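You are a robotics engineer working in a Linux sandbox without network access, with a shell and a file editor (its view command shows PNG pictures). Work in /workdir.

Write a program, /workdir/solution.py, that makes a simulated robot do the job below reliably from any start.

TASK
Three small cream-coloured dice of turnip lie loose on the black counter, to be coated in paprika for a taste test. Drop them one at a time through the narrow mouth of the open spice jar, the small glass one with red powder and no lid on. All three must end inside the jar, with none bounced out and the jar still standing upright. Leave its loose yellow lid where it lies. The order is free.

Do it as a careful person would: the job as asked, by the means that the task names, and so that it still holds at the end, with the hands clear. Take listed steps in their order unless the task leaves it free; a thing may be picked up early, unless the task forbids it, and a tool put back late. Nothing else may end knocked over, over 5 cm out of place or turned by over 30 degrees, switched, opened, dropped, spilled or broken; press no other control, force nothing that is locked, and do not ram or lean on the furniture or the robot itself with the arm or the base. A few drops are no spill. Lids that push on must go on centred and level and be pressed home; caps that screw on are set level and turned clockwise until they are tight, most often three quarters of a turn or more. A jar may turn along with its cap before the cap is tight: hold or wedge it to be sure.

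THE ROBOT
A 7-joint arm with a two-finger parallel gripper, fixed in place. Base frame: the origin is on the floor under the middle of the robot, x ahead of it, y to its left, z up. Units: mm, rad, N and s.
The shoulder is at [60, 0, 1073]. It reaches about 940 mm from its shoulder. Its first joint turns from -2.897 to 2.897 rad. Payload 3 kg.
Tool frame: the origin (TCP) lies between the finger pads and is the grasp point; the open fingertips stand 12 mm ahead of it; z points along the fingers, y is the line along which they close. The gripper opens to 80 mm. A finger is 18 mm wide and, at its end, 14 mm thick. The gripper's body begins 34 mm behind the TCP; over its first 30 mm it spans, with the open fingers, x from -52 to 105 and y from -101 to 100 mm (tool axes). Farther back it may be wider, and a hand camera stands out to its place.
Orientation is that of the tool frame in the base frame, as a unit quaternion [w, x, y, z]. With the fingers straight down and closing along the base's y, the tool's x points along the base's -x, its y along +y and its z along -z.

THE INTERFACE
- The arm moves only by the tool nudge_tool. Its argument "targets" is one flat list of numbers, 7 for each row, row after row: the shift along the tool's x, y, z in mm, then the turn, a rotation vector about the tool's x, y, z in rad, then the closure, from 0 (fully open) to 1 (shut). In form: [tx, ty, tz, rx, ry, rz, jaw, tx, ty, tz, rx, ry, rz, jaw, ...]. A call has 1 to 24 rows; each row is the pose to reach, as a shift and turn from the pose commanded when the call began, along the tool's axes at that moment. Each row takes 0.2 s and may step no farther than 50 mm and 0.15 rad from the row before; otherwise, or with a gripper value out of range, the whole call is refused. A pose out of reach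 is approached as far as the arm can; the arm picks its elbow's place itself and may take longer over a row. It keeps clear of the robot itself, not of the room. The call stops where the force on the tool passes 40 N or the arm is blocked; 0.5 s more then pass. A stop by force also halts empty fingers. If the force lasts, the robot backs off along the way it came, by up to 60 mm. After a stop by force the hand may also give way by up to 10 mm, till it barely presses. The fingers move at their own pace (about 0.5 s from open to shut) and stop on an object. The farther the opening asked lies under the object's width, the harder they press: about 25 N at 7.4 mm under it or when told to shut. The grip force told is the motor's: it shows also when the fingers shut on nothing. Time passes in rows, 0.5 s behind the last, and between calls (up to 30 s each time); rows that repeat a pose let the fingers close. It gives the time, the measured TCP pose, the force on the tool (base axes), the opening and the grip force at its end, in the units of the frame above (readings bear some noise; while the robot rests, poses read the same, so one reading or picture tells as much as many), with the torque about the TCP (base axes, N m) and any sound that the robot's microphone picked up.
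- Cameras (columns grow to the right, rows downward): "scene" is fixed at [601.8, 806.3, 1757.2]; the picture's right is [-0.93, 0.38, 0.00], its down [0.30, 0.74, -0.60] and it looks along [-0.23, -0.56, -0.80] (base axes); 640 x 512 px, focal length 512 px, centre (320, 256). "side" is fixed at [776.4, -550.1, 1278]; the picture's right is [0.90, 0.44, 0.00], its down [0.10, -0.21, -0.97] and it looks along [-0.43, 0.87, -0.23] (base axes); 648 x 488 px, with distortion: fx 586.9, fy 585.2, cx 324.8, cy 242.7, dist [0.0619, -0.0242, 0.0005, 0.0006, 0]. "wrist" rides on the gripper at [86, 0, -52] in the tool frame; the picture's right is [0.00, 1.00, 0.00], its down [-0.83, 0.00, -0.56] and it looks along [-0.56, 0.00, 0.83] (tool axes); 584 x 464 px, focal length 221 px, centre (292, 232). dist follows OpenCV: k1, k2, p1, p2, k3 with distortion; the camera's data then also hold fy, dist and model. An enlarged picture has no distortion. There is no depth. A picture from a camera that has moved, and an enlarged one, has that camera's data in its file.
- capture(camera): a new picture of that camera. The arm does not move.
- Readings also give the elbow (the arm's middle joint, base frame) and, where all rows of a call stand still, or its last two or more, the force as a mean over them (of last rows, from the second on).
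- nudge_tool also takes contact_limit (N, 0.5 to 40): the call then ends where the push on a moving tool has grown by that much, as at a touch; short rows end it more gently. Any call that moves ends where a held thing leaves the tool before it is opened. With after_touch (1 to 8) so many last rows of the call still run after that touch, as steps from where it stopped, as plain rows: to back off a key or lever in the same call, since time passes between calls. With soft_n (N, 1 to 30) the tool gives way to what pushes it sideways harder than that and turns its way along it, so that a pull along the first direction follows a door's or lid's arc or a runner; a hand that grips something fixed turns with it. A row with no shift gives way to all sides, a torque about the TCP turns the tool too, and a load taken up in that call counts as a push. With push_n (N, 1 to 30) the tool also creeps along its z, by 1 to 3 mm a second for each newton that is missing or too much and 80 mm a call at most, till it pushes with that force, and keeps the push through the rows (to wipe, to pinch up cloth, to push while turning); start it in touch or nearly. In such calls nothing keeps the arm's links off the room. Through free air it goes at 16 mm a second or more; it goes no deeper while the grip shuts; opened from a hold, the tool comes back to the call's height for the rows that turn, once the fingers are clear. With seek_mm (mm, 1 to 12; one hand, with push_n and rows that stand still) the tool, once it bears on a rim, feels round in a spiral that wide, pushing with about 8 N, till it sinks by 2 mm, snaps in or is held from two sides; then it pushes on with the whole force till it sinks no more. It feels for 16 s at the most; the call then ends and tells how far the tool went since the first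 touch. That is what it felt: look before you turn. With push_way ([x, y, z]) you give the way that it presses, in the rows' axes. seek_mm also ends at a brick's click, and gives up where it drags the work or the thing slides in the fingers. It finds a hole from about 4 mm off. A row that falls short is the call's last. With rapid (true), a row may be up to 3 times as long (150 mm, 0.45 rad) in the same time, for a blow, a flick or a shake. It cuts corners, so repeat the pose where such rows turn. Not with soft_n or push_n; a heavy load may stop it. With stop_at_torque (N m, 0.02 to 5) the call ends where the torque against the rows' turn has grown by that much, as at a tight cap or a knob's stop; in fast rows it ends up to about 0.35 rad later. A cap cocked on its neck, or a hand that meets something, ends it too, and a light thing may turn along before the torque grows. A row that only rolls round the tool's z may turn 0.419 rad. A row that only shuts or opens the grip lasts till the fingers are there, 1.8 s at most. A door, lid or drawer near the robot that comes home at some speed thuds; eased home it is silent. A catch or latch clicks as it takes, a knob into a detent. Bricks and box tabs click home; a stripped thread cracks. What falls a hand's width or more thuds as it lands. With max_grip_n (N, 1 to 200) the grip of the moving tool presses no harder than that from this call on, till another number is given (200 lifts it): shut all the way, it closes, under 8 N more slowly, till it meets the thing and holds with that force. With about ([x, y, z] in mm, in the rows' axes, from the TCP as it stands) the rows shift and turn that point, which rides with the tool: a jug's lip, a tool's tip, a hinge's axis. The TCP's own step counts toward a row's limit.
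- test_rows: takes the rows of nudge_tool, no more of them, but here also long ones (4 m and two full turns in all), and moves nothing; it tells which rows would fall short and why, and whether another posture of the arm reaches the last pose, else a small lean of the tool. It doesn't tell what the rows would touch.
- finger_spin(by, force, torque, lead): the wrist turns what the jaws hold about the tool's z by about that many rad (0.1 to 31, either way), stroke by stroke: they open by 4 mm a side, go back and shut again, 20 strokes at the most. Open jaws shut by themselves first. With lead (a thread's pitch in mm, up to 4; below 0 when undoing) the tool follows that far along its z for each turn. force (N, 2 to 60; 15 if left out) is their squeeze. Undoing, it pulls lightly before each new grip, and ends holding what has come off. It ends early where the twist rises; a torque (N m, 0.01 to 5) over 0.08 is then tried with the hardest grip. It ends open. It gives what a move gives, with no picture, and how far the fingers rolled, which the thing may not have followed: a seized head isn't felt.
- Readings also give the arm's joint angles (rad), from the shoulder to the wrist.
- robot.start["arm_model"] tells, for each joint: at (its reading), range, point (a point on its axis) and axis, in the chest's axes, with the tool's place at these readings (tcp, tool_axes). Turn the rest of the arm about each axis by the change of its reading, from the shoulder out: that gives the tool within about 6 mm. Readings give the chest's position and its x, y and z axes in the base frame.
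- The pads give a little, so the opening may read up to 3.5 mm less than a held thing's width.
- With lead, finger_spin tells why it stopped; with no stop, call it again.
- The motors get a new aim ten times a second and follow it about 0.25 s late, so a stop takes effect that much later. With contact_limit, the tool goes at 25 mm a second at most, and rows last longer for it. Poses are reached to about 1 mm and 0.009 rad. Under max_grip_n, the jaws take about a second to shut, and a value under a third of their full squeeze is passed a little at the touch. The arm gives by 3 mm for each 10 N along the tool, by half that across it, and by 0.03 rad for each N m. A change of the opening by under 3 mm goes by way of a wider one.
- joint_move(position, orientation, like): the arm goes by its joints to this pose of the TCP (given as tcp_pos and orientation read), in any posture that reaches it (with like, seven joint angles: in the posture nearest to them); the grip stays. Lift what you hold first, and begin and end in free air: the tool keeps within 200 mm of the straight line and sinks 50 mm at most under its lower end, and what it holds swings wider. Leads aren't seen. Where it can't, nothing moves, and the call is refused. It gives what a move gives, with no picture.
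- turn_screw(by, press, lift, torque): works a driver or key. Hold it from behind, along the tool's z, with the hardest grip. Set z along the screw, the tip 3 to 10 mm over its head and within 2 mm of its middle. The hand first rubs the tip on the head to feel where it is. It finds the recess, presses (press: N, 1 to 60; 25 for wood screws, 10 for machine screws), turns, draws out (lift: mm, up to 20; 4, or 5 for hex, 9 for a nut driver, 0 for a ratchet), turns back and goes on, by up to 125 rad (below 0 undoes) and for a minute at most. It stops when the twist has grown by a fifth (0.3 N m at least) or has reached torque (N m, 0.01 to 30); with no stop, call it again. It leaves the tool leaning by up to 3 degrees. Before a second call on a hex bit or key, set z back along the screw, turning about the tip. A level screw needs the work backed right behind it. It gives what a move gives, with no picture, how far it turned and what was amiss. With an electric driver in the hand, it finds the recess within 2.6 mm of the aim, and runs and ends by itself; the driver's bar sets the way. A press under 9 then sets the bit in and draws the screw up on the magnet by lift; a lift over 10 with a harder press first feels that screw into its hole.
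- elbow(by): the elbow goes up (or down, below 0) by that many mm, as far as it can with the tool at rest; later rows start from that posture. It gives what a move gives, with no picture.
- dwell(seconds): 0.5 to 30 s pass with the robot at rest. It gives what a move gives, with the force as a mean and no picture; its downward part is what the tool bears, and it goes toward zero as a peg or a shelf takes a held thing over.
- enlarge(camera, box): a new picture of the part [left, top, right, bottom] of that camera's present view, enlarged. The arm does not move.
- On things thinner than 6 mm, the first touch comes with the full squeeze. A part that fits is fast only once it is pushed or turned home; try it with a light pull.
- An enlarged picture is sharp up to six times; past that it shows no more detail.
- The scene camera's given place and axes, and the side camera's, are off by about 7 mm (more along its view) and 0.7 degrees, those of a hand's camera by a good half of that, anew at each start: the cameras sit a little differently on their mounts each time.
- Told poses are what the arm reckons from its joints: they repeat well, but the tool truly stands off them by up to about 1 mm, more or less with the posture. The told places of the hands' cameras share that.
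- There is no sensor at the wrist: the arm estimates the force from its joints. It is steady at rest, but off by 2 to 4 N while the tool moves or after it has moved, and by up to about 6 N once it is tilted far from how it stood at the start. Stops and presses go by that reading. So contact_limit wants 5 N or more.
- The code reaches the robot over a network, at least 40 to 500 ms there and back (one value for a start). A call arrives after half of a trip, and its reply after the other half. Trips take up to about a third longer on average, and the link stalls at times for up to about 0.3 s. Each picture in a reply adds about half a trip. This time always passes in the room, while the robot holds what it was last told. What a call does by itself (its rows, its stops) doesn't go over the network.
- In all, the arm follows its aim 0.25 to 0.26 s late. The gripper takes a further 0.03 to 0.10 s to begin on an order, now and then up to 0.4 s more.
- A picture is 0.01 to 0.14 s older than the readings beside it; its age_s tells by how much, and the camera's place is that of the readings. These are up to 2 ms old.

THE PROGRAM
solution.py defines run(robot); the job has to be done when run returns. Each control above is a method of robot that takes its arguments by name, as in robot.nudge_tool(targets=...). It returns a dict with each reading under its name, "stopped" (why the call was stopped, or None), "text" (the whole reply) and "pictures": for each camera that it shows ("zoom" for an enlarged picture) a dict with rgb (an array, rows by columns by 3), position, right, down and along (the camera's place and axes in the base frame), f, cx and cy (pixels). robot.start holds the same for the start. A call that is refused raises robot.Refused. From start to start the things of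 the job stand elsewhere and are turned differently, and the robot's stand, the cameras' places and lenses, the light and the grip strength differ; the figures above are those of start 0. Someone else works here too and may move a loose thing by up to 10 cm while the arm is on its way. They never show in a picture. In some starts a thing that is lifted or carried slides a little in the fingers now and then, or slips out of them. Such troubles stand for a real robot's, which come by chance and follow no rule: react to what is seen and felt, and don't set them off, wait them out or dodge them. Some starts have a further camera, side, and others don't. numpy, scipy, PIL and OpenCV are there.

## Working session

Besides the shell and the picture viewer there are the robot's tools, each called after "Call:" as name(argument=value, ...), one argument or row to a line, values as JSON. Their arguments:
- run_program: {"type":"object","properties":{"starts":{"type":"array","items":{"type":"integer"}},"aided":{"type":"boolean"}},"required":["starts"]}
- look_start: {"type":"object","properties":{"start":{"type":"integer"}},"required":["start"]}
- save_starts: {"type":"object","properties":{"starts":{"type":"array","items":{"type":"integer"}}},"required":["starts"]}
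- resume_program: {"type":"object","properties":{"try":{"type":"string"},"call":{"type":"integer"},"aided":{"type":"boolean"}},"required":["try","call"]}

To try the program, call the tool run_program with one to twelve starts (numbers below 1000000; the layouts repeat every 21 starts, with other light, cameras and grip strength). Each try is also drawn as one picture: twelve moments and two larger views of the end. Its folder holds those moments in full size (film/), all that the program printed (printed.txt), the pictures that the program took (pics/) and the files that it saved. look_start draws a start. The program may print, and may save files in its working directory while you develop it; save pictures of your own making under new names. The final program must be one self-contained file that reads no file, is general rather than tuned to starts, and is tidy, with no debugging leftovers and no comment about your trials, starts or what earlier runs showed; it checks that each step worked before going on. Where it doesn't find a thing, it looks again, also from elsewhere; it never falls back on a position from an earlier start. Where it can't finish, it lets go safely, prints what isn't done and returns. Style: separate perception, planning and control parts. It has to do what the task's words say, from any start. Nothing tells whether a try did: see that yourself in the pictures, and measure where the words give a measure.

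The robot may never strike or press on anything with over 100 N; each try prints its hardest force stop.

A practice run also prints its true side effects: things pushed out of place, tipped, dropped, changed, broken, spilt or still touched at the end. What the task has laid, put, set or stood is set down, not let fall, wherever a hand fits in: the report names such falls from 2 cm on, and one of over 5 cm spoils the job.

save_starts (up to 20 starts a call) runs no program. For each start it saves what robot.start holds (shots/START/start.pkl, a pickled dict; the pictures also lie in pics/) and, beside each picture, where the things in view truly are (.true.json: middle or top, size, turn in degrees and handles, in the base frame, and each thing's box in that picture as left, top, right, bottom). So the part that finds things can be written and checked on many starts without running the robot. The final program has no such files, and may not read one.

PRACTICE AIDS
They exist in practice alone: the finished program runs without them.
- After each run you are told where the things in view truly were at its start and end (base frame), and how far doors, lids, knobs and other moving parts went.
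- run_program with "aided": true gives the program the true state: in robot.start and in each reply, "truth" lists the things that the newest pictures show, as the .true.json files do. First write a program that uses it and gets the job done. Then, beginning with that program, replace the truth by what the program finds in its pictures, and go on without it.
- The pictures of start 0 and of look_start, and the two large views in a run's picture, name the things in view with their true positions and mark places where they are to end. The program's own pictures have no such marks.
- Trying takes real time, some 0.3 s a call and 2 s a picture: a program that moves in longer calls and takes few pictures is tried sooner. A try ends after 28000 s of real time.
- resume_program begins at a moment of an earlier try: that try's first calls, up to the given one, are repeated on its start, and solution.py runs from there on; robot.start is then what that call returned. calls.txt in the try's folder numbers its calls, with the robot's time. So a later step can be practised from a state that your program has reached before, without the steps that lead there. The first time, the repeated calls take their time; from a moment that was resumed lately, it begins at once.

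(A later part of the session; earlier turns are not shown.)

```bash
cd /workdir; cat src/b_perc.py src/c_perc2.py
```

```text
# ======================================================================================
# Perception
# ======================================================================================

class View:
    """A picture with its camera.

    For the wrist camera, mount_error (shift, turn) corrects its told pose and opening is the fingers'.
    """

    def __init__(self, picture, mount_error=np.zeros(6), opening=None):
        self.rgb = np.ascontiguousarray(picture["rgb"])
        self.focal = float(picture["f"])
        self.centre = np.array([picture["cx"], picture["cy"]], float) - 0.5
        self.opening = opening
        self.told_place = np.array(picture["position"], float)
        told = np.stack([picture["right"], picture["down"], picture["along"]], 1)
        self.told_axes = Rotation.from_matrix(told).as_matrix()
        self.correct(mount_error)

    def correct(self, mount_error):
        self.place = self.told_place + self.told_axes @ mount_error[:3]
        self.axes = self.told_axes @ Rotation.from_rotvec(mount_error[3:]).as_matrix()

    @property
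    def tool(self):
        """The tool's pose by the wrist camera's told pose; it agrees best with what the camera measures."""
        axes = self.told_axes @ CAMERA_AXES.T
        return Pose.from_axes(self.told_place - axes @ CAMERA_PLACE, axes, 0.0)

    def depth(self, points):
        return (points - self.place) @ self.axes[:, 2]

    def project(self, points):
        local = (points - self.place) @ self.axes
        return self.focal * local[..., :2] / np.maximum(local[..., 2:], 1e-3) + self.centre

    def rays(self, pixels):
        slopes = (pixels - self.centre) / self.focal
        return np.concatenate([slopes, np.ones_like(slopes[..., :1])], -1) @ self.axes.T

    def on_level(self, pixels, z):
        rays = self.rays(pixels)
        return self.place + rays * (z - self.place[2]) / np.minimum(rays[..., 2:], -1e-6)

    def shows(self, pixels):
        """Whether pixels lie in the picture and off the fingers."""
        height, width = self.rgb.shape[:2]
        u, v = pixels[..., 0], pixels[..., 1]
        inside = (u > 1) & (u < width - 2) & (v > 1) & (v < height - 2)
        if self.opening is None:
            return inside
        slopes = (pixels - self.centre) / self.focal
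        between_fingers = (abs(slopes[..., 0]) < 0.3) & (slopes[..., 1] < 0.8) & (self.opening > 70)
        return inside & ((slopes[..., 1] < FINGER_ROW) | between_fingers)

    def sample(self, image, points):
        """Values of an image of this view at a 2D array of points, and which of them show."""
        pixels = self.project(points)
        maps = np.clip(pixels, -10, 5000).astype(np.float32)
        return cv2.remap(image, maps[..., 0], maps[..., 1], cv2.INTER_LINEAR), self.shows(pixels)


def blur(image, sigma):
    return cv2.GaussianBlur(image.astype(np.float32), (0, 0), sigma)


def disc(radius):
    return cv2.getStructuringElement(cv2.MORPH_ELLIPSE, (2 * radius + 1, 2 * radius + 1))


# ---- Calibration of the wrist camera -------------------------------------------------

def speckle_matches(views, centre):
    """Pixels that show the same counter speckles, for each pair of views."""
    half, search = 16, 12
    grid = plane_grid(centre, 260, 1.0)
    speckles, usable = [], []
    for view in views:
        flat, shown = view.sample(view.rgb.astype(np.float32), grid)
        yellow = flat[..., 0] + flat[..., 1] - flat[..., 2]
        speckles.append(blur(yellow, 1.2) - blur(yellow, 5))
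        steep = (view.place[2] - centre[2]) / np.linalg.norm(grid - view.place, axis=-1) > 0.55
        good = shown & steep & (blur(flat.max(-1), 1.5) < 130)
        usable.append(cv2.erode(good.astype(np.uint8), np.ones((2 * half + 9,) * 2), borderValue=0))
    wide = half + search
    spots = list(itertools.product(range(wide, len(grid) - wide, 24), repeat=2))
    matches = []
    for i, j in itertools.combinations(range(len(views)), 2):
        pairs = []
        for y, x in spots:
            if not (usable[i][y, x] and usable[j][y, x]):
                continue
            fit = cv2.matchTemplate(speckles[j][y - wide:y + wide + 1, x - wide:x + wide + 1],
                                    speckles[i][y - half:y + half + 1, x - half:x + half + 1],
                                    cv2.TM_CCOEFF_NORMED)
            _, best, _, (u, v) = cv2.minMaxLoc(fit)
            if best > 0.6 and 0 < u < 2 * search and 0 < v < 2 * search:
                shift = [u + peak_offset(fit[v, u - 1:u + 2]) - search,
                         v + peak_offset(fit[v - 1:v + 2, u]) - search, 0.0]
                pairs.append((grid[y, x], grid[y, x] + shift))
        if len(pairs) > 3:
            pairs = np.array(pairs)
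            matches.append((views[i], views[i].project(pairs[:, 0]),
                            views[j], views[j].project(pairs[:, 1])))
    return matches


def peak_offset(three):
    return 0.5 * (three[0] - three[2]) / min(three[0] - 2 * three[1] + three[2], -1e-6)


def calibrate(views, centre):
    """The wrist camera's mount error and the counter's height, or None if the views disagree."""
    def residuals(x):
        for view in views:
            view.correct(x[:6])
        z = COUNTER_Z + x[6]
        gaps = [(a.on_level(pa, z) - b.on_level(pb, z))[:, :2].ravel() for a, pa, b, pb in matches]
        return np.concatenate(gaps + [x / [10, 10, 10, 0.02, 0.02, 0.02, 1.0]])

    x = np.zeros(7)
    for _ in range(2):
        matches = speckle_matches(views, at_height(centre, COUNTER_Z))
        if sum(len(match[1]) for match in matches) < 150:
            return None
        x = least_squares(residuals, x, loss="soft_l1", f_scale=0.3,
                          x_scale=[1, 1, 1, 0.005, 0.005, 0.005, 1]).x
    if np.median(abs(residuals(x))) > 0.5:
        return None
    return x[:6], COUNTER_Z + x[6]


# ---- The jar -------------------------------------------------------------------------

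def paprika(rgb):
    """How much each pixel looks like the powder, from 0 to 1."""
    red, green, blue = np.moveaxis(blur(rgb, 0.6), -1, 0)
    purity = (red - np.maximum(green, blue)) / (red + 25)
    return np.clip((purity - 0.28) / 0.16, 0, 1)


def jar_evidence(view, grid):
    """For each point of a grid on the counter: does a slim red column stand there, and is it seen?"""
    red = paprika(view.rgb)
    red_or_label = np.maximum(red, np.clip((blur(view.rgb, 0.6).min(-1) - 70) / 40, 0, 1))
    sight = (grid - view.place) * [1, 1, 0]
    sight /= np.linalg.norm(sight, axis=-1, keepdims=True) + 1e-6
    across = np.cross(sight, UP)

    def mean(image, spots):
        return np.mean([view.sample(image, grid + a * across + s * sight + z * UP)[0]
                        for a, s, z in spots], 0)

    top = mean(red, [(0, -12, 70), (-11, -10, 68), (11, -10, 68), (0, 0, 68)])
    body = mean(red_or_label, [(a, -15, z) for a in (-10, 10) for z in (12, 28, 44)])
    beside = mean(np.maximum(red, 0.5 * red_or_label),
                  [(a, 0, z) for a in (-31, 31) for z in (25, 45, 65)] + [(0, 30, 85), (0, -36, 0)])
    shown = view.shows(view.project(grid + 70 * UP)) & view.shows(view.project(grid + 10 * UP))
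    return top * (0.4 + 0.6 * body) - beside, shown


def find_jar(views, counter_z):
    """Rough place of the jar's foot, or None."""
    grid = plane_grid(at_height(SHOULDER, counter_z), 900, 5.0)
    evidence, shown = map(np.array, zip(*[jar_evidence(view, grid) for view in views]))
    score = (evidence * shown).sum(0) / (shown.sum(0) + 0.5)
    reach = flat_distance(grid, SHOULDER)
    score = blur(np.where((reach > 280) & (reach < 880), score, 0), 0.8)
    best = np.unravel_index(score.argmax(), score.shape)
    return grid[best] if score[best] > 0.3 else None


def jar_seems_moved(view, jar):
    """Whether a view shows the jar elsewhere, or shows its place empty."""
    grid = plane_grid(jar, 120, 4.0)
    evidence, shown = jar_evidence(view, grid)
    distance = flat_distance(grid, jar)
    elsewhere = np.where(shown & (distance > 20), evidence, 0).max()
    if not shown[distance < 20].all():
        return elsewhere > 0.3 and not shown[distance < 20].any()
    return evidence[distance < 12].max() < max(0.1, elsewhere - 0.1)


def jar_axis(view, guess):
    """Foot of the jar from a view down its neck: the centre of its rings. None if it isn't there."""
    grid = plane_grid(guess + NECK_MIDDLE * UP, 40, 0.2)
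    flat, _ = view.sample(view.rgb, grid)
    slope = np.stack(np.gradient(blur(flat[..., 0], 1.5))[::-1], -1)
    strength = np.linalg.norm(slope, axis=-1)
    edges = strength > 2.0
    points, strength, normals = grid[edges][:, :2], strength[edges], slope[edges] / strength[edges, None]
    votes = (points + np.r_[-20:-12.0, 13:21.0][:, None, None] * normals).reshape(-1, 2) - guess[:2]
    tally, ticks, _ = np.histogram2d(*votes.T, bins=np.arange(-25.5, 26))
    centre = guess[:2] + 0.5 + ticks[list(np.unravel_index(blur(tally, 1.0).argmax(), tally.shape))]
    along = normals[:, ::-1] * [1, -1]
    for tolerance in (3.0, 2.0, 1.5, 1.0, 1.0, 1.0, 1.0):
        radius = np.linalg.norm(points - centre, axis=1)
        miss = ((points - centre) * along).sum(1)
        weight = (radius > 10) * (radius < 22) * np.minimum(strength, 8) / (1 + (miss / tolerance) ** 2) ** 2
        centre = centre + np.linalg.lstsq(along.T * weight @ along, along.T * weight @ miss, rcond=None)[0]
    sectors, _ = np.histogram(np.arctan2(*(points - centre).T), 12, (-np.pi, np.pi), weights=weight)
    red = paprika(flat)[flat_distance(grid, centre) < JAR_RADIUS].mean()
    return at_height(centre, guess[2]) if np.sort(sectors)[2] > 200 and red > 0.02 else None


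def outline_in_mouth(view, jar):
    """Outline in pixels of a die that hides the powder in a view down the neck, or None."""
    grid = plane_grid(jar + JAR_HEIGHT * UP, 22, 0.2)
    flat, _ = view.sample(view.rgb, grid)
    radius = flat_distance(grid, jar)
    core = radius < 5
    if paprika(flat)[core].mean() > 0.5:
        return None
    red, green, _ = np.moveaxis(blur(flat, 1.0), -1, 0)
    cream = (green > 0.55 * np.median(green[core])) & (green > 0.7 * red) & (radius < 19)
    mask = cv2.morphologyEx(cream.astype(np.uint8), cv2.MORPH_OPEN, disc(14)) | core
    _, labels = cv2.connectedComponents(mask)
    return silhouette(view, grid[labels == labels[core][0]])


# ---- The dice ------------------------------------------------------------------------

def pale_spots(view, counter_z):
    """Places of die-sized, cream spots with a dark surround."""
    rgb = blur(view.rgb, 0.6)
    light = rgb[..., :2].mean(-1)
    raised = cv2.morphologyEx(light, cv2.MORPH_TOPHAT, disc(16))
    mask = (raised > np.maximum(40, 0.45 * cv2.dilate(raised, disc(3)))).astype(np.uint8)
    count, labels, stats, middles = cv2.connectedComponentsWithStats(mask, connectivity=4)
    places = []
    for k in range(1, count):
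        if not 12 <= stats[k, cv2.CC_STAT_AREA] <= 1500 or not view.shows(middles[k]):
            continue
        place = view.on_level(middles[k], counter_z + DIE_MIDDLE)
        if not 250 < flat_distance(place, SHOULDER) < 1000:
            continue
        spot = (labels == k).astype(np.uint8)
        rays = view.rays(np.argwhere(spot)[:, ::-1].astype(float))
        ball = rays / np.linalg.norm(rays, axis=1, keepdims=True) * np.linalg.norm(place - view.place)
        narrow, wide = 4 * np.sqrt(np.linalg.eigvalsh(np.cov(ball.T))[1:])
        ring = (cv2.dilate(spot, disc(4)) > cv2.dilate(spot, disc(2)))
        red, green, blue = rgb[spot > 0].mean(0)
        sized = narrow > 11 and 15 < wide < 33
        cream = 0.75 < green / red < 1.2 and 0.45 < blue / red < 1.2
        if sized and cream and np.percentile(light[ring], 65) < 0.55 * light[spot > 0].mean():
            places.append(place)
    return places


def find_dice(views, counter_z):
    """Places where several views agree on a pale spot, the surest first; glare doesn't stay put."""
    groups = []
    for view in views:
        for place in pale_spots(view, counter_z):
            near = [group for group in groups if flat_distance(np.mean(group, 0), place) < 11]
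            if near:
                near[0].append(place)
            else:
                groups.append([place])
    groups.sort(key=len, reverse=True)
    return [np.mean(group, 0) for group in groups if len(group) > 1]


def sharp_edges(rgb):
    """Strength of crisp edges; speckles and glare are soft in an enlarged picture."""
    def steepness(sigma):
        rows, columns = np.gradient(blur(rgb, sigma), axis=(0, 1))
        return np.sqrt((rows ** 2 + columns ** 2).mean(-1))

    return steepness(1.3) - steepness(3.5)


def die_outline(view, guess):
    """Convex outline in pixels of the die near a place, or None where it doesn't stand out."""
    scale = view.focal / view.depth(guess)
    edges = sharp_edges(view.rgb)
    noise = np.percentile(edges, 90)
    light = blur(view.rgb[..., 0], 1.3)
    for threshold in (max(2.0, 2.5 * noise), max(3.5, 3.5 * noise), max(6.0, 5.0 * noise)):
        mask = cv2.morphologyEx((edges > threshold).astype(np.uint8), cv2.MORPH_CLOSE, disc(2))
        for contour in cv2.findContours(mask, cv2.RETR_LIST, cv2.CHAIN_APPROX_NONE)[0][::-1]:
            hull = cv2.convexHull(contour)
            if not 180 < cv2.contourArea(hull) / scale ** 2 < 800:
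                continue
            if cv2.pointPolygonTest(hull, tuple(map(float, view.project(guess))), True) < -3 * scale:
                continue
            outline = snap_outline(hull, mask, light)
            if outline is not None:
                return outline
    return None


def snap_outline(hull, edge_mask, light):
    """Shrink a hull onto the middle of its edge; None unless it is a closed edge round a pale thing."""
    filled = cv2.fillConvexPoly(np.zeros_like(edge_mask), hull, 1)
    core = cv2.erode(filled, disc(2))
    border = core > cv2.erode(core, disc(1))
    outside = cv2.dilate(filled, disc(6)) > cv2.dilate(filled, disc(2))
    touches_frame = filled[[0, -1]].any() or filled[:, [0, -1]].any()
    if touches_frame or cv2.dilate(edge_mask, disc(1))[border].mean() < 0.88:
        return None
    if np.median(light[core > 0]) < 1.25 * np.percentile(light[outside], 25):
        return None
    contour = max(cv2.findContours(core, cv2.RETR_EXTERNAL, cv2.CHAIN_APPROX_NONE)[0], key=len)
    return cv2.approxPolyDP(cv2.convexHull(contour), 1.0, True)[:, 0].astype(float)


@dataclass
class Die:
    """A die, as the convex body that fills its outlines."""
    corners: np.ndarray
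    faces: np.ndarray  # rows (normal, offset), negative inside
    centre: np.ndarray
    diameter: float  # of the narrowest upright tube that it passes


def carve_die(sightings, guess, counter_z):
    """The die that (view, outline) pairs show, or None if they don't show one and the same die."""
    faces = [[0, 0, -1, counter_z], [0, 0, 1, -counter_z - DIE_TALLEST]]
    for view, outline in sightings:
        rays = view.rays(outline)
        normals = np.cross(rays, np.roll(rays, -1, 0))
        normals /= np.linalg.norm(normals, axis=1, keepdims=True)
        normals *= -np.sign(normals @ rays.mean(0))[:, None]
        faces.extend(np.c_[normals, -normals @ view.place])
    faces = np.array(faces)
    trials = plane_grid(at_height(guess, counter_z + 6), 12, 2.0).reshape(-1, 3)
    inner = trials[(trials @ faces[:, :3].T + faces[:, 3]).max(1).argmin()]
    try:
        corners = HalfspaceIntersection(faces, inner).intersections
        volume = ConvexHull(corners).volume
    except QhullError:
        return None
    for view, outline in sightings:
        carved = cv2.contourArea(silhouette(view, corners).astype(np.float32))
        if carved < 0.88 * cv2.contourArea(outline.astype(np.float32)):
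            return None
    centre, radius = enclosing_circle(corners)
    if not (8.5 < radius < 16.5 and 1500 < volume < 9000):
        return None
    return Die(corners, faces, at_height(centre, counter_z + DIE_MIDDLE), 2 * radius)


def die_in_mouth(view, jar):
    """The die that has lodged in the jar's mouth, taken as an upright prism, or None."""
    outline = outline_in_mouth(view, jar)
    if outline is None:
        return None
    middle_z = jar[2] + JAR_HEIGHT + 4
    waist = view.on_level(outline, middle_z)
    corners = np.vstack([waist - DIE_MIDDLE * UP, waist + DIE_MIDDLE * UP])
    centre, radius = enclosing_circle(corners)
    return Die(corners, ConvexHull(corners).equations, at_height(centre, middle_z), 2 * radius)


def silhouette(view, corners):
    return cv2.convexHull(view.project(corners).astype(np.float32))[:, 0].astype(float)


def outline_centre(view, outline, z):
    return at_height(enclosing_circle(view.on_level(outline, z))[0], z)


def base_of(die):
    """Corners of the slice of a die that lies next to the counter."""
    floor = die.corners[:, 2].min()
    faces = np.vstack([die.faces, [0, 0, 1, -floor - 1.0]])
    return HalfspaceIntersection(faces, at_height(die.centre, floor + 0.5)).intersections


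# ---- The die in the fingers ----------------------------------------------------------

def edge_crossing(view, marks, shifts, softness):
    """Steepness of the picture across marks (pairs of points along an edge), for shifts in space."""
    along = view.project(marks[:, 1]) - view.project(marks[:, 0])
    along /= np.linalg.norm(along, axis=1, keepdims=True)
    sigma = softness * view.focal / view.depth(marks[0, 0])
    down, right = (view.sample(slope, marks[:, 0] + shifts)[0]
                   for slope in np.gradient(blur(view.rgb, sigma), axis=(0, 1)))
    return sigma * np.linalg.norm(right * along[:, 1:] - down * along[:, :1], axis=-1)


def edge_marks(view, die, count=120):
    """Marks on the edges that a view shows along a die's outline, or None if it isn't there."""
    outline = silhouette(view, die.corners)
    loop = np.vstack([outline, outline[:1]])
    run = np.r_[0, np.cumsum(np.linalg.norm(np.diff(loop, axis=0), axis=1))]
    stops = np.linspace(0, run[-1], count, endpoint=False)[:, None] + [0, 4]
    pixels = np.stack([np.interp(stops, run, axis, period=run[-1]) for axis in loop.T], -1)
    marks = view.place + view.rays(pixels) * view.depth(die.centre)
    inward = marks.mean((0, 1)) - marks[:, 0]
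    shifts = np.arange(-0.8, 2.5, 0.05)[:, None, None] * inward / np.linalg.norm(inward, axis=1, keepdims=True)
    crossing = edge_crossing(view, marks, shifts, 0.12)
    crisp = crossing.max(0) > np.maximum(7, 3 * np.median(crossing, 0))
    marks += shifts[crossing.argmax(0), np.arange(count), None]
    return marks[crisp] if crisp.mean() > 0.55 else None


def marks_shift(view, marks):
    """The shift across the line of sight that lays marks on edges, and the share that then lie on one."""
    sight = marks.mean((0, 1)) - view.place
    across = np.stack([view.axes[:, 0], np.cross(sight / np.linalg.norm(sight), view.axes[:, 0])])
    shifts = plane_grid(np.zeros(3), 5, 0.1)[..., :2].reshape(-1, 2) @ across
    crossing = edge_crossing(view, marks, shifts[:, None], 0.3)
    best = (crossing / (crossing + 30)).mean(1).argmax()
    return shifts[best], (crossing[best] > 8).mean()


def seen_past_rim(view, marks, jar):
    """Those marks on a die in the jar's mouth that its near wall doesn't hide."""
    crossings = view.on_level(view.project(marks[:, 0]), jar[2] + JAR_HEIGHT)
    behind = view.depth(crossings) > view.depth(marks[:, 0]) - 2
    return marks[behind | (flat_distance(crossings, jar) < MOUTH_RADIUS - 2)]


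# ---- The counter and what else is on it ----------------------------------------------

def dark(view):
    return blur(view.rgb[..., 0], 1.2) < 105


class Surroundings:
    """The counter's extent, and how far points are from anything paler than the counter."""

    def __init__(self, views, jar):
        self.counter_z = jar[2]
        grid = plane_grid(jar, 900, 6.0)
        votes, shown = map(np.array, zip(*[view.sample(dark(view).astype(np.float32), grid)
                                           for view in views]))
        bare = ((votes * shown).sum(0) > 0.6 * shown.sum(0)).astype(np.uint8)
        count, labels = cv2.connectedComponents(cv2.morphologyEx(bare, cv2.MORPH_OPEN, disc(2)))
        near_jar = np.bincount(labels[flat_distance(grid, jar) < 150], minlength=count + 1)
        cells = grid[labels == 1 + near_jar[1:].argmax()][:, :2]
        cells = np.vstack([cells, plane_grid(jar, 20, 40.0).reshape(-1, 3)[:, :2]])
        self.borders = ConvexHull(cells).equations
        self.maps = []
        for view in views:
            self.add(view)

    def inset(self, points):
        """How far inside the counter's edge points lie."""
        return -(points[..., :2] @ self.borders[:, :2].T + self.borders[:, 2]).max(-1)

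    def add(self, view):
        pixels = np.indices(view.rgb.shape[:2])[::-1].transpose(1, 2, 0).astype(float)
        spots = view.on_level(pixels, self.counter_z)
        floor = (self.inset(spots) < 8) & (flat_distance(spots, SHOULDER) < 950)
        free = dark(view) | floor | ~view.shows(pixels)
        self.maps.append((view, cv2.distanceTransform(free.astype(np.uint8), cv2.DIST_L2, 3)))

    def clearance(self, points):
        """Distance of points from clutter, by the view that shows the widest gap."""
        widest = np.full(len(points), -1.0)
        for view, gaps in self.maps:
            gap, shown = view.sample(gaps, points[None])
            widest = np.maximum(widest, np.where(shown[0], gap[0] * view.depth(points) / view.focal, -1))
        return np.where(widest < 0, 100.0, widest)
```

Call:
run_program(
  starts=[45,46,47,48,49,73],
)

```text
start 45: the program ran to its end; ended at 287 s after 190 calls; force stops 0; side effects: none; picture: runs/013_start45/film.png
truly, at the start (base frame, mm): turnip chunk middle [27.0, 815.0, 918.0], turned -62.0 degrees; paprika jar middle [293.0, 610.0, 960.0], turned 82.0 degrees; turnip chunk middle [188.0, 637.0, 917.0], turned 112.0 degrees; turnip chunk middle [282.0, 737.0, 918.0], turned 117.0 degrees; lid middle [445.0, 516.0, 919.0], turned -45.0 degrees
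truly, at the end (base frame, mm): turnip chunk middle [288.0, 611.0, 946.0], turned -60.0 degrees; paprika jar middle [293.0, 610.0, 960.0], turned 82.0 degrees; turnip chunk middle [297.0, 609.0, 921.0], turned 124.0 degrees; turnip chunk middle [287.0, 607.0, 932.0], turned 163.0 degrees; lid middle [445.0, 516.0, 919.0], turned -45.0 degrees
truly, parts that move: top utensil unit drawer slides from 0 (shut) to 475 (open) mm: 0 at the start, 0 to 0 on the way, 0 at the end; front right knob turns from 0 (shut) to 240 (open) degrees: 0 at the start, 0 to 0 on the way, 0 at the end; second utensil unit drawer slides from 0 (shut) to 475 (open) mm: 0 at the start, 0 to 0 on the way, 0 at the end; back right knob turns from 0 (shut) to 240 (open) degrees: 0 at the start, 0 to 0 on the way, 0 at the end; warming knob turns from 0 (shut) to 240 (open) degrees: 0 at the start, 0 to 0 on the way, 0 at the end
  cal [-2.1  0.4 -3.1] [ 0.09 -0.44 -0.38] 910.05
  survey t 34.7 jar [290. 620.] [[188.0, 637.0], [282.0, 734.0], [27.0, 815.0]]
  carve 4 ([188.2, 635.4], 24.6)
  carve 5 ([188.1, 635.4], 24.4)
  marks 120
  grip w 15.1 F 6.8 roll 65 lean 20 tip 4.3 t 81.2
  shift [-0.06  0.5  -0.08] match 0.94 w 15.1
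  shift [ 0.06 -0.    0.08] match 0.91 w 15.1
  tip 0 risk 0.0 0.0 depth 2.1
  settle [-0.22  0.51 -0.25] t 98.8
  settle [ 0.18 -0.42 -0.36] t 100.1
  shift [ 0. -0.  0.] match 0.9 w 15.1
1 of 3 dice are in the jar
  survey t 119.3 jar [292. 609.] [[283.0, 736.0], [26.0, 814.0]]
  carve 4 ([282.5, 734.7], 26.6)
  carve 5 ([282.4, 734.7], 26.3)
  marks 118
  grip w 18.7 F 7.9 roll 73 lean 0 tip 7.7 t 162.8
  shift [-0.  -0.1 -0. ] match 0.95 w 18.7
  shift [0.  0.1 0. ] match 0.97 w 18.7
  tip 8 risk 1.01 0.14 depth 5.8
  settle [0.34 0.11 0.07] t 180.0
  settle [-0.24 -0.31  0.46] t 181.3
  shift [ 0. -0.  0.] match 0.99 w 18.7
2 of 3 dice are in the jar
  survey t 200.3 jar [292. 610.] [[26.0, 815.0]]
  carve 4 ([26.5, 814.2], 24.1)
  marks 89
  grip w 17.3 F 5.2 roll 61 lean -20 tip 3.7 t 248.9
  shift [-0.19  0.4  -0.23] match 0.97 w 17.3
  shift [ 0. -0.  0.] match 0.98 w 17.3
  tip 0 risk 0.0 0.0 depth 1.5
  settle [-0.39  0.07 -0.27] t 263.2
  settle [ 0.42 -0.15 -0.02] t 264.5
  shift [ 0.06 -0.    0.08] match 0.97 w 17.3
3 of 3 dice are in the jar
  survey t 283.8 jar [292. 610.] []
done: all three dice are in the jar

start 46: the program ran to its end; ended at 109 s after 418 calls; force stops 0; side effects: none; picture: runs/013_start46/film.png
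truly, at the start (base frame, mm): turnip chunk middle [101.0, 706.0, 918.0], turned 38.0 degrees; paprika jar middle [204.0, 641.0, 960.0], turned 21.0 degrees; turnip chunk middle [6.0, 805.0, 917.0], turned 107.0 degrees; turnip chunk middle [202.0, 537.0, 918.0], turned 106.0 degrees
truly, at the end (base frame, mm): turnip chunk middle [101.0, 706.0, 918.0], turned 38.0 degrees; paprika jar middle [204.0, 641.0, 960.0], turned 21.0 degrees; turnip chunk middle [6.0, 805.0, 917.0], turned 107.0 degrees; turnip chunk middle [202.0, 537.0, 918.0], turned 106.0 degrees
0.]
  unreachable [-225.  482. 1210.] 0 [  7. -12.   0.]
setback: the jar is not in sight
  unreachable [ -57.  491. 1290.] 0 [0. 0. 0.]
  unreachable [ -57.  491. 1290.] 34 [0. 0. 0.]
  unreachable [ -57.  491. 1290.] -34 [0. 0. 0.]
  unreachable [ 144.  498. 1290.] 0 [0. 0. 0.]
  unreachable [ 144.  498. 1290.] 34 [0. 0. 0.]
  unreachable [ 144.  498. 1290.] -34 [0. 0. 0.]
  unreachable [ 331.  426. 1290.] 0 [0. 0. 0.]
  unreachable [ 331.  426. 1290.] 34 [0. 0. 0.]
  unreachable [ 331.  426. 1290.] -34 [0. 0. 0.]
  unreachable [ 487.  363. 1210.] 0 [-11.  -9.   0.]
  unreachable [ 487.  363. 1210.] 34 [ -4. -14.   0.]
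  unreachable [ 487.  363. 1210.] -34 [-14.  -1.   0.]
  unreachable [ 336.  487. 1210.] 0 [ -7. -12.   0.]
  unreachable [ 336.  487. 1210.] 34 [  1. -14.   0.]
  unreachable [ 336.  487. 1210.] -34 [-13.  -6.   0.]
  unreachable [ 153.  552. 1210.] 0 [ -2. -14.   0.]
  unreachable [ 153.  552. 1210.] 34 [  6. -13.   0.]
  unreachable [ 153.  552. 1210.] -34 [-10. -10.   0.]
  unreachable [ -42.  551. 1210.] 0 [  3. -14.   0.]
  unreachable [ -42.  551. 1210.] 34 [ 10. -10.   0.]
  unreachable [ -42.  551. 1210.] -34 [ -6. -13.   0.]
  unreachable [-225.  482. 1210.] 0 [  7. -12.   0.]
setback: the jar is not in sight
  unreachable [ -57.  491. 1290.] 0 [0. 0. 0.]
  unreachable [ -57.  491. 1290.] 34 [0. 0. 0.]
  unreachable [ -57.  491. 1290.] -34 [0. 0. 0.]
  unreachable [ 144.  498. 1290.] 0 [0. 0. 0.]
  unreachable [ 144.  498. 1290.] 34 [0. 0. 0.]
  unreachable [ 144.  498. 1290.] -34 [0. 0. 0.]
  unreachable [ 331.  426. 1290.] 0 [0. 0. 0.]
  unreachable [ 331.  426. 1290.] 34 [0. 0. 0.]
  unreachable [ 331.  426. 1290.] -34 [0. 0. 0.]
  unreachable [ 487.  363. 1210.] 0 [-11.  -9.   0.]
  unreachable [ 487.  363. 1210.] 34 [ -4. -14.   0.]
  unreachable [ 487.  363. 1210.] -34 [-14.  -1.   0.]
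  unreachable [ 336.  487. 1210.] 0 [ -7. -12.   0.]
  unreachable [ 336.  487. 1210.] 34 [  1. -14.   0.]
  unreachable [ 336.  487. 1210.] -34 [-13.  -6.   0.]
  unreachable [ 153.  552. 1210.] 0 [ -2. -14.   0.]
  unreachable [ 153.  552. 1210.] 34 [  6. -13.   0.]
  unreachable [ 153.  552. 1210.] -34 [-10. -10.   0.]
  unreachable [ -42.  551. 1210.] 0 [  3. -14.   0.]
  unreachable [ -42.  551. 1210.] 34 [ 10. -10.   0.]
  unreachable [ -42.  551. 1210.] -34 [ -6. -13.   0.]
  unreachable [-225.  482. 1210.] 0 [  7. -12.   0.]
setback: the jar is not in sight
not done: 0 of 3 dice were dropped in, and the jar's mouth was not seen clear

start 47: the program ran to its end; ended at 282 s after 184 calls; force stops 0; side effects: none; picture: runs/013_start47/film.png
truly, at the start (base frame, mm): turnip chunk middle [56.0, 755.0, 918.0], turned 173.0 degrees; paprika jar middle [268.0, 632.0, 960.0], turned -19.0 degrees; turnip chunk middle [114.0, 831.0, 917.0], turned -9.0 degrees; turnip chunk middle [356.0, 394.0, 918.0], turned -111.0 degrees
truly, at the end (base frame, mm): turnip chunk middle [266.0, 630.0, 935.0], turned -104.0 degrees; paprika jar middle [268.0, 632.0, 960.0], turned -19.0 degrees; turnip chunk middle [262.0, 629.0, 949.0], turned -10.0 degrees; turnip chunk middle [269.0, 631.0, 922.0], turned -81.0 degrees; lid middle [481.0, 481.0, 919.0], turned -45.0 degrees
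truly, parts that move: top utensil unit drawer slides from 0 (shut) to 475 (open) mm: 0 at the start, 0 to 0 on the way, 0 at the end; front right knob turns from 0 (shut) to 240 (open) degrees: 0 at the start, 0 to 0 on the way, 0 at the end; back right knob turns from 0 (shut) to 240 (open) degrees: 0 at the start, 0 to 0 on the way, 0 at the end; oven temperature dial turns from 0 (shut) to 260 (open) degrees: 0 at the start, 0 to 0 on the way, 0 at the end; second utensil unit drawer slides from 0 (shut) to 475 (open) mm: 0 at the start, 0 to 0 on the way, 0 at the end; store cupboard door turns from 0 (shut) to 108 (open) degrees: 0 at the start, 0 to 0 on the way, 0 at the end; warming knob turns from 0 (shut) to 240 (open) degrees: 0 at the start, 0 to 0 on the way, 0 at the end
  cal [ 1.6  3.7 -1.1] [0.2  0.26 0.44] 910.36
  survey t 33.2 jar [270. 630.] [[359.0, 395.0], [57.0, 754.0], [114.0, 830.0]]
  carve 4 ([357.2, 396.7], 26.3)
  carve 5 ([357.2, 396.7], 26.3)
  marks 120
  grip w 18.9 F 7.9 roll 45 lean 0 tip 7.9 t 76.2
  shift [-0.   0.2 -0. ] match 1.0 w 18.9
  shift [-0.   0.2 -0. ] match 0.93 w 18.9
  tip -4 risk 0.84 0.41 depth 5.9
  settle [-0.02 -0.1   0.28] t 89.8
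  settle [ 0.06 -0.39 -0.14] t 91.0
  shift [ 0.  -0.3  0. ] match 0.92 w 18.9
1 of 3 dice are in the jar
  survey t 108.7 jar [268. 632.] [[57.0, 754.0], [114.0, 830.0]]
  carve 4 ([56.2, 755.3], 24.6)
  carve 5 ([56.2, 755.3], 24.6)
  marks 120
  grip w 17.3 F 4.4 roll -59 lean 0 tip 5.9 t 164.6
  shift [ 0.18 -0.1   0.24] match 0.94 w 17.3
  shift [ 0.  -0.1  0. ] match 1.0 w 17.3
  tip 0 risk 0.0 0.0 depth 3.7
  settle [ 0.23 -0.02  0.23] t 181.4
  settle [-0.3  -0.05 -0.32] t 182.6
  shift [ 0. -0.  0.] match 1.0 w 17.3
2 of 3 dice are in the jar
  survey t 201.8 jar [268. 631.] [[113.0, 829.0]]
  carve 4 ([112.3, 831.5], 24.3)
  carve 5 ([112.3, 831.5], 24.3)
  marks 111
  grip w 15.1 F 7.7 roll 117 lean 49 tip 4.1 t 244.9
  shift [ 0.  -0.4  0. ] match 0.95 w 15.1
  shift [-0.06  0.2  -0.08] match 0.95 w 15.1
  tip 0 risk 0.0 0.0 depth 2.2
  settle [-0.52  0.21  0.64] t 256.4
  settle [-0.48  0.3   0.55] t 257.6
  shift [-0.   0.1 -0. ] match 0.97 w 15.1
3 of 3 dice are in the jar
  survey t 278.9 jar [268. 632.] []
done: all three dice are in the jar

start 48: the program ran to its end; ended at 287 s after 207 calls; force stops 0; side effects: none; picture: runs/013_start48/film.png
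truly, at the start (base frame, mm): turnip chunk middle [84.0, 531.0, 918.0], turned -144.0 degrees; paprika jar middle [189.0, 599.0, 960.0], turned -26.0 degrees; turnip chunk middle [149.0, 503.0, 917.0], turned 18.0 degrees; turnip chunk middle [321.0, 279.0, 918.0], turned -81.0 degrees; lid middle [339.0, 481.0, 919.0], turned -45.0 degrees; lamb piece middle [569.0, 499.0, 932.0], turned -75.0 degrees
truly, at the end (base frame, mm): turnip chunk middle [189.0, 600.0, 922.0], turned -67.0 degrees; paprika jar middle [189.0, 599.0, 960.0], turned -26.0 degrees; turnip chunk middle [187.0, 594.0, 934.0], turned 163.0 degrees; turnip chunk middle [189.0, 602.0, 948.0], turned -88.0 degrees; lid middle [339.0, 481.0, 919.0], turned -45.0 degrees; lamb piece middle [601.0, 496.0, 952.0], turned -43.0 degrees; lamb piece middle [569.0, 499.0, 932.0], turned -75.0 degrees; lamb piece middle [605.0, 462.0, 933.0], turned -15.0 degrees; lamb piece middle [613.0, 545.0, 958.0], turned -164.0 degrees
truly, parts that move: top utensil unit drawer slides from 0 (shut) to 475 (open) mm: 0 at the start, 0 to 0 on the way, 0 at the end; front right knob turns from 0 (shut) to 240 (open) degrees: 0 at the start, 0 to 0 on the way, 0 at the end; oven temperature dial turns from 0 (shut) to 260 (open) degrees: 0 at the start, 0 to 0 on the way, 0 at the end; back right knob turns from 0 (shut) to 240 (open) degrees: 0 at the start, 0 to 0 on the way, 0 at the end; second utensil unit drawer slides from 0 (shut) to 475 (open) mm: 0 at the start, 0 to 0 on the way, 0 at the end; store cupboard door turns from 0 (shut) to 108 (open) degrees: 0 at the start, 0 to 0 on the way, 0 at the end
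  cal [-0.5 -0.4  3.7] [-0.16  0.39 -0.35] 910.3
  survey t 34.1 jar [190. 595.] [[84.0, 530.0], [149.0, 503.0], [324.0, 279.0]]
  carve 4 ([82.9, 530.1], 24.0)
  marks 96
  grip w 17.4 F 7.5 roll -15 lean 0 tip 3.7 t 76.8
  shift [ 0.06 -0.1   0.08] match 0.88 w 17.4
  shift [ 0.01  0.7  -0.  ] match 0.94 w 17.1
  tip 0 risk 0.0 0.0 depth 1.6
  settle [ 0.02  0.23 -0.43] t 89.6
  settle [-0.02  0.36  0.81] t 90.9
  shift [ 0. -0.  0.] match 0.95 w 17.1
1 of 3 dice are in the jar
  survey t 109.2 jar [189. 599.] [[149.0, 503.0]]
  carve 4 ([148.1, 502.6], 24.3)
  carve 5 ([148.1, 502.6], 24.3)
  marks 120
  grip w 15.3 F 4.9 roll -32 lean 0 tip 3.9 t 147.0
  shift [-0.06 -0.4  -0.08] match 0.93 w 15.3
  shift [ 0.   0.5 -0. ] match 0.94 w 15.3
  tip 0 risk 0.0 0.0 depth 1.9
  settle [-0.13  0.01  0.06] t 163.4
  settle [-0.22 -0.28 -1.5 ] t 164.7
  shift [ 0. -0.  0.] match 0.96 w 15.3
2 of 3 dice are in the jar
  survey t 183.2 jar [189. 599.] []
  survey t 210.6 jar [189. 599.] [[322.0, 280.0]]
  carve 4 ([320.8, 281.2], 26.4)
  carve 5 ([320.8, 281.2], 26.4)
  marks 117
  grip w 18.9 F 4.5 roll 81 lean 0 tip 8.0 t 248.6
  shift [0.19 1.1  0.24] match 0.99 w 18.9
  shift [-0.06 -0.1  -0.08] match 0.97 w 18.9
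  tip -8 risk 1.09 0.16 depth 5.9
  settle [-0.04 -0.15 -0.27] t 264.9
  settle [ 0.1  -0.45 -0.05] t 266.2
  shift [-0.  -0.1  0. ] match 0.92 w 18.9
3 of 3 dice are in the jar
  survey t 284.3 jar [189. 599.] []
done: all three dice are in the jar

start 49: the program ran to its end; ended at 366 s after 269 calls; force stops 0; side effects: none; picture: runs/013_start49/film.png
truly, at the start (base frame, mm): turnip chunk middle [179.0, 754.0, 918.0], turned -66.0 degrees; paprika jar middle [275.0, 508.0, 960.0], turned 168.0 degrees; turnip chunk middle [104.0, 826.0, 917.0], turned 155.0 degrees; turnip chunk middle [512.0, 482.0, 918.0], turned -109.0 degrees
truly, at the end (base frame, mm): turnip chunk middle [274.0, 502.0, 934.0], turned -72.0 degrees; paprika jar middle [275.0, 508.0, 960.0], turned 168.0 degrees; turnip chunk middle [273.0, 511.0, 921.0], turned 130.0 degrees; turnip chunk middle [268.0, 506.0, 948.0], turned -118.0 degrees; lid middle [445.0, 445.0, 919.0], turned -45.0 degrees
truly, parts that move: front right knob turns from 0 (shut) to 240 (open) degrees: 0 at the start, 0 to 0 on the way, 0 at the end; top utensil unit drawer slides from 0 (shut) to 475 (open) mm: 0 at the start, 0 to 0 on the way, 0 at the end; back right knob turns from 0 (shut) to 240 (open) degrees: 0 at the start, 0 to 0 on the way, 0 at the end; oven temperature dial turns from 0 (shut) to 260 (open) degrees: 0 at the start, 0 to 0 on the way, 0 at the end; warming knob turns from 0 (shut) to 240 (open) degrees: 0 at the start, 0 to 0 on the way, 0 at the end
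  cal [ 0.   2.  -0.1] [-0.06  0.08 -0.08] 910.72
  survey t 28.5 jar [280. 515.] [[514.0, 484.0], [179.0, 753.0], [105.0, 826.0]]
  carve 4 ([513.3, 484.7], 26.4)
  carve 5 ([513.3, 484.7], 26.4)
  marks 120
  grip w 19.6 F 5.9 roll -59 lean -20 tip 8.5 t 74.9
  shift [-0.26  1.8  -0.3 ] match 1.0 w 19.6
setback: stopped in row 3: the held thing left the tool; the commanded pose is now the measured one
  survey t 88.6 jar [275. 509.] [[105.0, 826.0], [179.0, 753.0], [515.0, 484.0]]
  carve 4 ([106.1, 825.8], 24.6)
  carve 5 ([106.1, 825.8], 24.5)
  marks 119
  grip w 17.9 F 4.9 roll 9 lean -20 tip 4.7 t 132.5
  shift [-0.95 -0.3  -1.16] match 0.61 w 17.9
  shift [0.93 0.1  1.18] match 0.63 w 17.6
setback: the die has shifted in the fingers
  survey t 162.8 jar [275. 509.] [[368.0, 391.0], [179.0, 753.0], [515.0, 484.0]]
  carve 4 ([368.6, 390.1], 24.6)
  carve 5 ([368.6, 390.0], 24.6)
  marks 118
  grip w 15.1 F 6.9 roll 109 lean 0 tip 3.4 t 203.4
  shift [-0.06 -0.4  -0.08] match 0.89 w 15.1
  shift [0.06 0.1  0.08] match 0.9 w 15.1
  tip 0 risk 0.0 0.0 depth 1.0
  settle [ 0.21  0.01 -0.31] t 213.6
  settle [-0.01 -0.02 -0.36] t 214.6
  shift [-0.06  0.   -0.08] match 0.95 w 15.1
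1 of 3 dice are in the jar
  survey t 229.7 jar [275. 509.] [[515.0, 484.0], [179.0, 753.0]]
  carve 4 ([179.6, 753.8], 24.5)
  marks 108
  grip w 17.1 F 6.1 roll 69 lean 0 tip 4.1 t 273.6
  shift [ 0.12 -0.6   0.16] match 0.96 w 17.1
  shift [-0.  -0.1  0. ] match 0.98 w 17.1
  tip 0 risk 0.0 0.0 depth 1.8
  settle [-0.01  0.01  0.6 ] t 282.5
  settle [ 0.36  0.03 -0.14] t 283.6
  shift [-0.06  0.   -0.08] match 0.96 w 17.1
2 of 3 dice are in the jar
  survey t 298.4 jar [275. 509.] [[515.0, 484.0]]
  carve 4 ([513.4, 484.0], 26.4)
  carve 5 ([513.4, 484.0], 26.3)
  marks 120
  grip w 19.9 F 6.0 roll 125 lean 38 tip 8.1 t 334.7
  shift [ 0.17 -0.7   0.24] match 0.97 w 19.9
  shift [ 0.06 -0.3   0.08] match 0.97 w 19.9
  tip -4 risk 1.04 0.58 depth 6.7
  settle [-0.14 -0.28  0.15] t 347.1
  settle [ 0.3   0.09 -0.03] t 348.2
  shift [-0.06  0.   -0.08] match 0.95 w 19.9
3 of 3 dice are in the jar
  survey t 364.2 jar [275. 509.] []
done: all three dice are in the jar

start 73: the program ran to its end; ended at 235 s after 181 calls; force stops 0; side effects: none; picture: runs/013_start73/film.png
truly, at the start (base frame, mm): turnip chunk middle [79.0, 909.0, 918.0], turned -29.0 degrees; paprika jar middle [228.0, 589.0, 960.0], turned -122.0 degrees; turnip chunk middle [31.0, 778.0, 917.0], turned 161.0 degrees; turnip chunk middle [314.0, 757.0, 918.0], turned 67.0 degrees
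truly, at the end (base frame, mm): turnip chunk middle [229.0, 581.0, 938.0], turned -8.0 degrees; paprika jar middle [228.0, 589.0, 960.0], turned -122.0 degrees; turnip chunk middle [229.0, 598.0, 930.0], turned 158.0 degrees; turnip chunk middle [226.0, 586.0, 922.0], turned 126.0 degrees; lid middle [410.0, 552.0, 919.0], turned -45.0 degrees
truly, parts that move: top utensil unit drawer slides from 0 (shut) to 475 (open) mm: 0 at the start, 0 to 0 on the way, 0 at the end; front right knob turns from 0 (shut) to 240 (open) degrees: 0 at the start, 0 to 0 on the way, 0 at the end; back right knob turns from 0 (shut) to 240 (open) degrees: 0 at the start, 0 to 0 on the way, 0 at the end; oven temperature dial turns from 0 (shut) to 260 (open) degrees: 0 at the start, 0 to 0 on the way, 0 at the end; second utensil unit drawer slides from 0 (shut) to 475 (open) mm: 0 at the start, 0 to 0 on the way, 0 at the end; warming knob turns from 0 (shut) to 240 (open) degrees: 0 at the start, 0 to 0 on the way, 0 at the end
  cal [-1.5 -0.6  7.1] [ 0.11  0.19 -0.22] 910.48
  survey t 28.8 jar [230. 590.] [[312.0, 754.0], [34.0, 776.0], [79.0, 906.0]]
  carve 4 ([313.6, 754.9], 26.2)
  marks 85
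  grip w 19.0 F 5.1 roll 24 lean -10 tip 8.1 t 63.9
  shift [-0.13 -0.8  -0.16] match 0.96 w 19.0
  shift [ 0.06 -0.    0.08] match 0.99 w 19.0
  tip 8 risk 0.96 0.22 depth 8.3
  settle [0.22 0.2  0.8 ] t 72.6
  settle [ 0.01 -0.4  -0.44] t 74.6
  shift [ 0. -0.  0.] match 1.0 w 19.0
1 of 3 dice are in the jar
  survey t 90.2 jar [228. 589.] [[33.0, 777.0], [79.0, 906.0]]
  carve 4 ([33.5, 777.7], 24.4)
  carve 5 ([33.5, 777.7], 24.4)
  marks 120
  grip w 15.4 F 5.6 roll 101 lean 0 tip 4.2 t 134.6
  shift [-0.06  0.1  -0.08] match 0.88 w 15.4
  shift [-0.05  0.5  -0.08] match 0.68 w 15.4
  tip 0 risk 0.0 0.0 depth 1.8
  settle [-0.28  0.09 -0.21] t 144.6
  settle [-0.36  0.29  0.19] t 145.6
  shift [ 0. -0.  0.] match 0.67 w 15.4
2 of 3 dice are in the jar
  survey t 160.8 jar [229. 589.] [[79.0, 906.0]]
  carve 4 ([79.5, 907.9], 24.2)
  carve 5 ([79.5, 907.9], 24.2)
  marks 120
  grip w 18.7 F 3.5 roll 157 lean 49 tip 4.0 t 199.8
  shift [ 0.   0.4 -0. ] match 1.0 w 18.7
  shift [ 0.05 -0.    0.09] match 1.0 w 18.7
  tip 0 risk 0.0 0.0 depth 2.3
  settle [ 0.38 -0.03 -0.57] t 210.8
  settle [ 0.14  0.46 -0.21] t 213.5
  shift [ 0. -0.  0.] match 1.0 w 18.7
3 of 3 dice are in the jar
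  survey t 232.9 jar [228. 589.] []
done: all three dice are in the jar
```

```bash
cd /workdir; head -c 1800 runs/013_start46/printed.txt; echo; head -c 3500 runs/013_start46/calls.txt; ls runs/013_start46 runs/013_start46/pics | head -40
```

```text
  unreachable [ -57.  491. 1290.] 0 [0. 0. 0.]
  unreachable [ -57.  491. 1290.] 34 [0. 0. 0.]
  unreachable [ -57.  491. 1290.] -34 [0. 0. 0.]
  unreachable [ 144.  498. 1290.] 0 [0. 0. 0.]
  unreachable [ 144.  498. 1290.] 34 [0. 0. 0.]
  unreachable [ 144.  498. 1290.] -34 [0. 0. 0.]
  unreachable [ 331.  426. 1290.] 0 [0. 0. 0.]
  unreachable [ 331.  426. 1290.] 34 [0. 0. 0.]
  unreachable [ 331.  426. 1290.] -34 [0. 0. 0.]
setback: the jar is not in sight
  unreachable [ -57.  491. 1290.] 0 [0. 0. 0.]
  unreachable [ -57.  491. 1290.] 34 [0. 0. 0.]
  unreachable [ -57.  491. 1290.] -34 [0. 0. 0.]
  unreachable [ 144.  498. 1290.] 0 [0. 0. 0.]
  unreachable [ 144.  498. 1290.] 34 [0. 0. 0.]
  unreachable [ 144.  498. 1290.] -34 [0. 0. 0.]
  unreachable [ 331.  426. 1290.] 0 [0. 0. 0.]
  unreachable [ 331.  426. 1290.] 34 [0. 0. 0.]
  unreachable [ 331.  426. 1290.] -34 [0. 0. 0.]
  unreachable [ 487.  363. 1210.] 0 [-11.  -9.   0.]
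  unreachable [ 487.  363. 1210.] 34 [ -4. -14.   0.]
  unreachable [ 487.  363. 1210.] -34 [-14.  -1.   0.]
  unreachable [ 336.  487. 1210.] 0 [ -7. -12.   0.]
  unreachable [ 336.  487. 1210.] 34 [  1. -14.   0.]
  unreachable [ 336.  487. 1210.] -34 [-13.  -6.   0.]
  unreachable [ 153.  552. 1210.] 0 [ -2. -14.   0.]
  unreachable [ 153.  552. 1210.] 34 [  6. -13.   0.]
  unreachable [ 153.  552. 1210.] -34 [-10. -10.   0.]
  unreachable [ -42.  551. 1210.] 0 [  3. -14.   0.]
  unreachable [ -42.  551. 1210.] 34 [ 10. -10.   0.]
  unreachable [ -42.  551. 1210.] -34 [ -6. -13.   0.]
  unreachable [-225.  482. 1210.] 0 [  7. -12.   0.]
setback: the jar is not in sight
  unreachable [ -57.  491. 1290.] 0 [0. 0. 0.]
  unreachable [ -57.  491. 1290.] 34 [0. 0. 0.]
  unreachable [ -57.  491. 1290.] -34 [0. 0. 0.]
  unreachable [ 144.  498
1 1.0 s nudge_tool
2 2.2 s nudge_tool
3 2.4 s test_rows
4 2.5 s test_rows
5 2.6 s test_rows
6 2.7 s test_rows
7 2.9 s test_rows
8 3.0 s test_rows
9 3.1 s test_rows
10 3.2 s test_rows
11 3.4 s test_rows
12 4.2 s nudge_tool
13 5.4 s nudge_tool
14 5.6 s test_rows
15 5.7 s test_rows
16 5.8 s test_rows
17 6.0 s test_rows
18 6.1 s test_rows
19 6.2 s test_rows
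20 6.4 s test_rows
21 6.5 s test_rows
22 6.6 s test_rows
23 6.8 s test_rows
24 6.9 s test_rows
25 7.0 s test_rows
26 7.1 s test_rows
27 7.3 s test_rows
28 7.4 s test_rows
29 7.5 s test_rows
30 7.7 s test_rows
31 7.8 s test_rows
32 8.0 s test_rows
33 8.1 s test_rows
34 8.2 s test_rows
35 8.3 s test_rows
36 8.5 s test_rows
37 14.1 s nudge_tool
38 16.3 s nudge_tool
39 16.4 s capture
40 17.6 s nudge_tool
41 18.8 s nudge_tool
42 18.9 s test_rows
43 19.1 s test_rows
44 19.2 s test_rows
45 19.3 s test_rows
46 19.4 s test_rows
47 19.6 s test_rows
48 19.7 s test_rows
49 19.9 s test_rows
50 20.1 s test_rows
51 20.2 s test_rows
52 20.3 s test_rows
53 20.5 s test_rows
54 20.6 s test_rows
55 20.7 s test_rows
56 20.9 s test_rows
57 21.0 s test_rows
58 21.2 s test_rows
59 21.3 s test_rows
60 21.4 s test_rows
61 21.6 s test_rows
62 21.8 s test_rows
63 21.9 s test_rows
64 22.0 s test_rows
65 23.0 s nudge_tool
66 23.1 s capture
67 24.2 s nudge_tool
68 25.4 s nudge_tool
69 25.6 s test_rows
70 25.7 s test_rows
71 25.8 s test_rows
72 25.9 s test_rows
73 26.0 s test_rows
74 26.2 s test_rows
75 26.3 s test_rows
76 26.4 s test_rows
77 26.6 s test_rows
78 26.7 s test_rows
79 26.8 s test_rows
80 27.0 s test_rows
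81 27.1 s test_rows
82 27.2 s test_rows
83 27.3 s test_rows
84 27.5 s test_rows
85 27.6 s test_rows
86 27.7 s test_rows
87 27.9 s test_rows
88 28.0 s test_rows
89 28.1 s test_rows
90 28.3 s test_rows
91 28.4 s test_rows
92 29.4 s nudge_tool
93 29.6 s capture
94 30.6 s nudge_tool
95 31.9 s nudge_tool
96 32.0 s test_rows
97 32.2 s test_rows
98 32.3 s test_rows
99 32.4 s test_rows
100 32.5 s test_rows
101 32.6 s test_rows
102 32.8 s test_rows
103 32.9 s test_rows
104 33.0 s test_rows
105 33.2 s test_rows
106 33.3 s test_rows
107 33.4 s test_rows
108 33.6 s test_rows
109 33.7 s test_rows
110 34.0 s test_rows
111 34.1 s test_rows
112 34.2 s test_rows
113 34.3 s test_rows
114 34.5 s test_rows
115 34.6 s test_rows
116 34.7 s test_rows
117 34.8 s test_rows
118 35.0 s test_rows
119 36.0 s nudge_tool
120 36.1 s capture
121 37.2 s nudge_tool
122 38.4 s nudge_tool
123 38.5 s test_rows
124 38.7 s test_rows
125 38.8 s test_rows
126 38.9 s test_rows
127 39.1 s test_rows
128 39.2 s test_rows
129 39.3 s test_rows
130 39.5 s test_rows
131 39.6 s test_rows
132 39.8 s test_rows
133 39.9 s test_rows
134 40.0 s test_rows
135 40.2 s test_rows
136 40.3 s test_rows
137 40.4 s test_rows
138 40.6 s test_rows
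139 40.7 s test_rows
140 40.8 s test_rows
141 41.0 s test_rows
142 41.1 s test_rows
143 41.3 s test_rows
144 41.4 s test_rows
145 41.5 s test_rows
146 42.6 s nudge_tool
147 42.7 s capture
148 43.8 s nudge_tool
149 45.0 s nudge_tool
150 45.1 s test_rows
151 45.2 s test_rows
152 45.4 s test_rows
153 45.5 s test_rows
154 45.6 s test_rows
155 45.7 s test_rows
156 45.9 s test_rows
157 46.0 s test_rows
158 46.1 s test_rows
159 46.3 s test_rows
160 46.4 s test_rows
161 46.5 s test_rows
162 46.6 s test_rows
163 46.8 s test_rows
164 46.9 s test_rows
165 47.0 s test_rows
166 47.2 s test_rows
167 47.3 s test_rows
168 47.4 s test_rows
169 47.5 s test_rows
170 47.7 s test_rows
171 47.8 s test_rows
172 47.9 s test_rows
173 49.0 s nudge_tool
runs/013_start46:
calls.txt
film
film.png
log.pkl
pics
printed.txt
solution.py

runs/013_start46/pics:
000_scene.json
000_scene.png
000_side.json
000_side.png
000_wrist.json
000_wrist.png
041_wrist.json
041_wrist.png
069_wrist.json
069_wrist.png
098_wrist.json
098_wrist.png
126_wrist.json
126_wrist.png
154_wrist.json
154_wrist.png
182_wrist.json
182_wrist.png
211_wrist.json
211_wrist.png
239_wrist.json
239_wrist.png
267_wrist.json
267_wrist.png
295_wrist.json
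295_wrist.png
324_wrist.json
324_wrist.png
352_wrist.json
352_wrist.png
```

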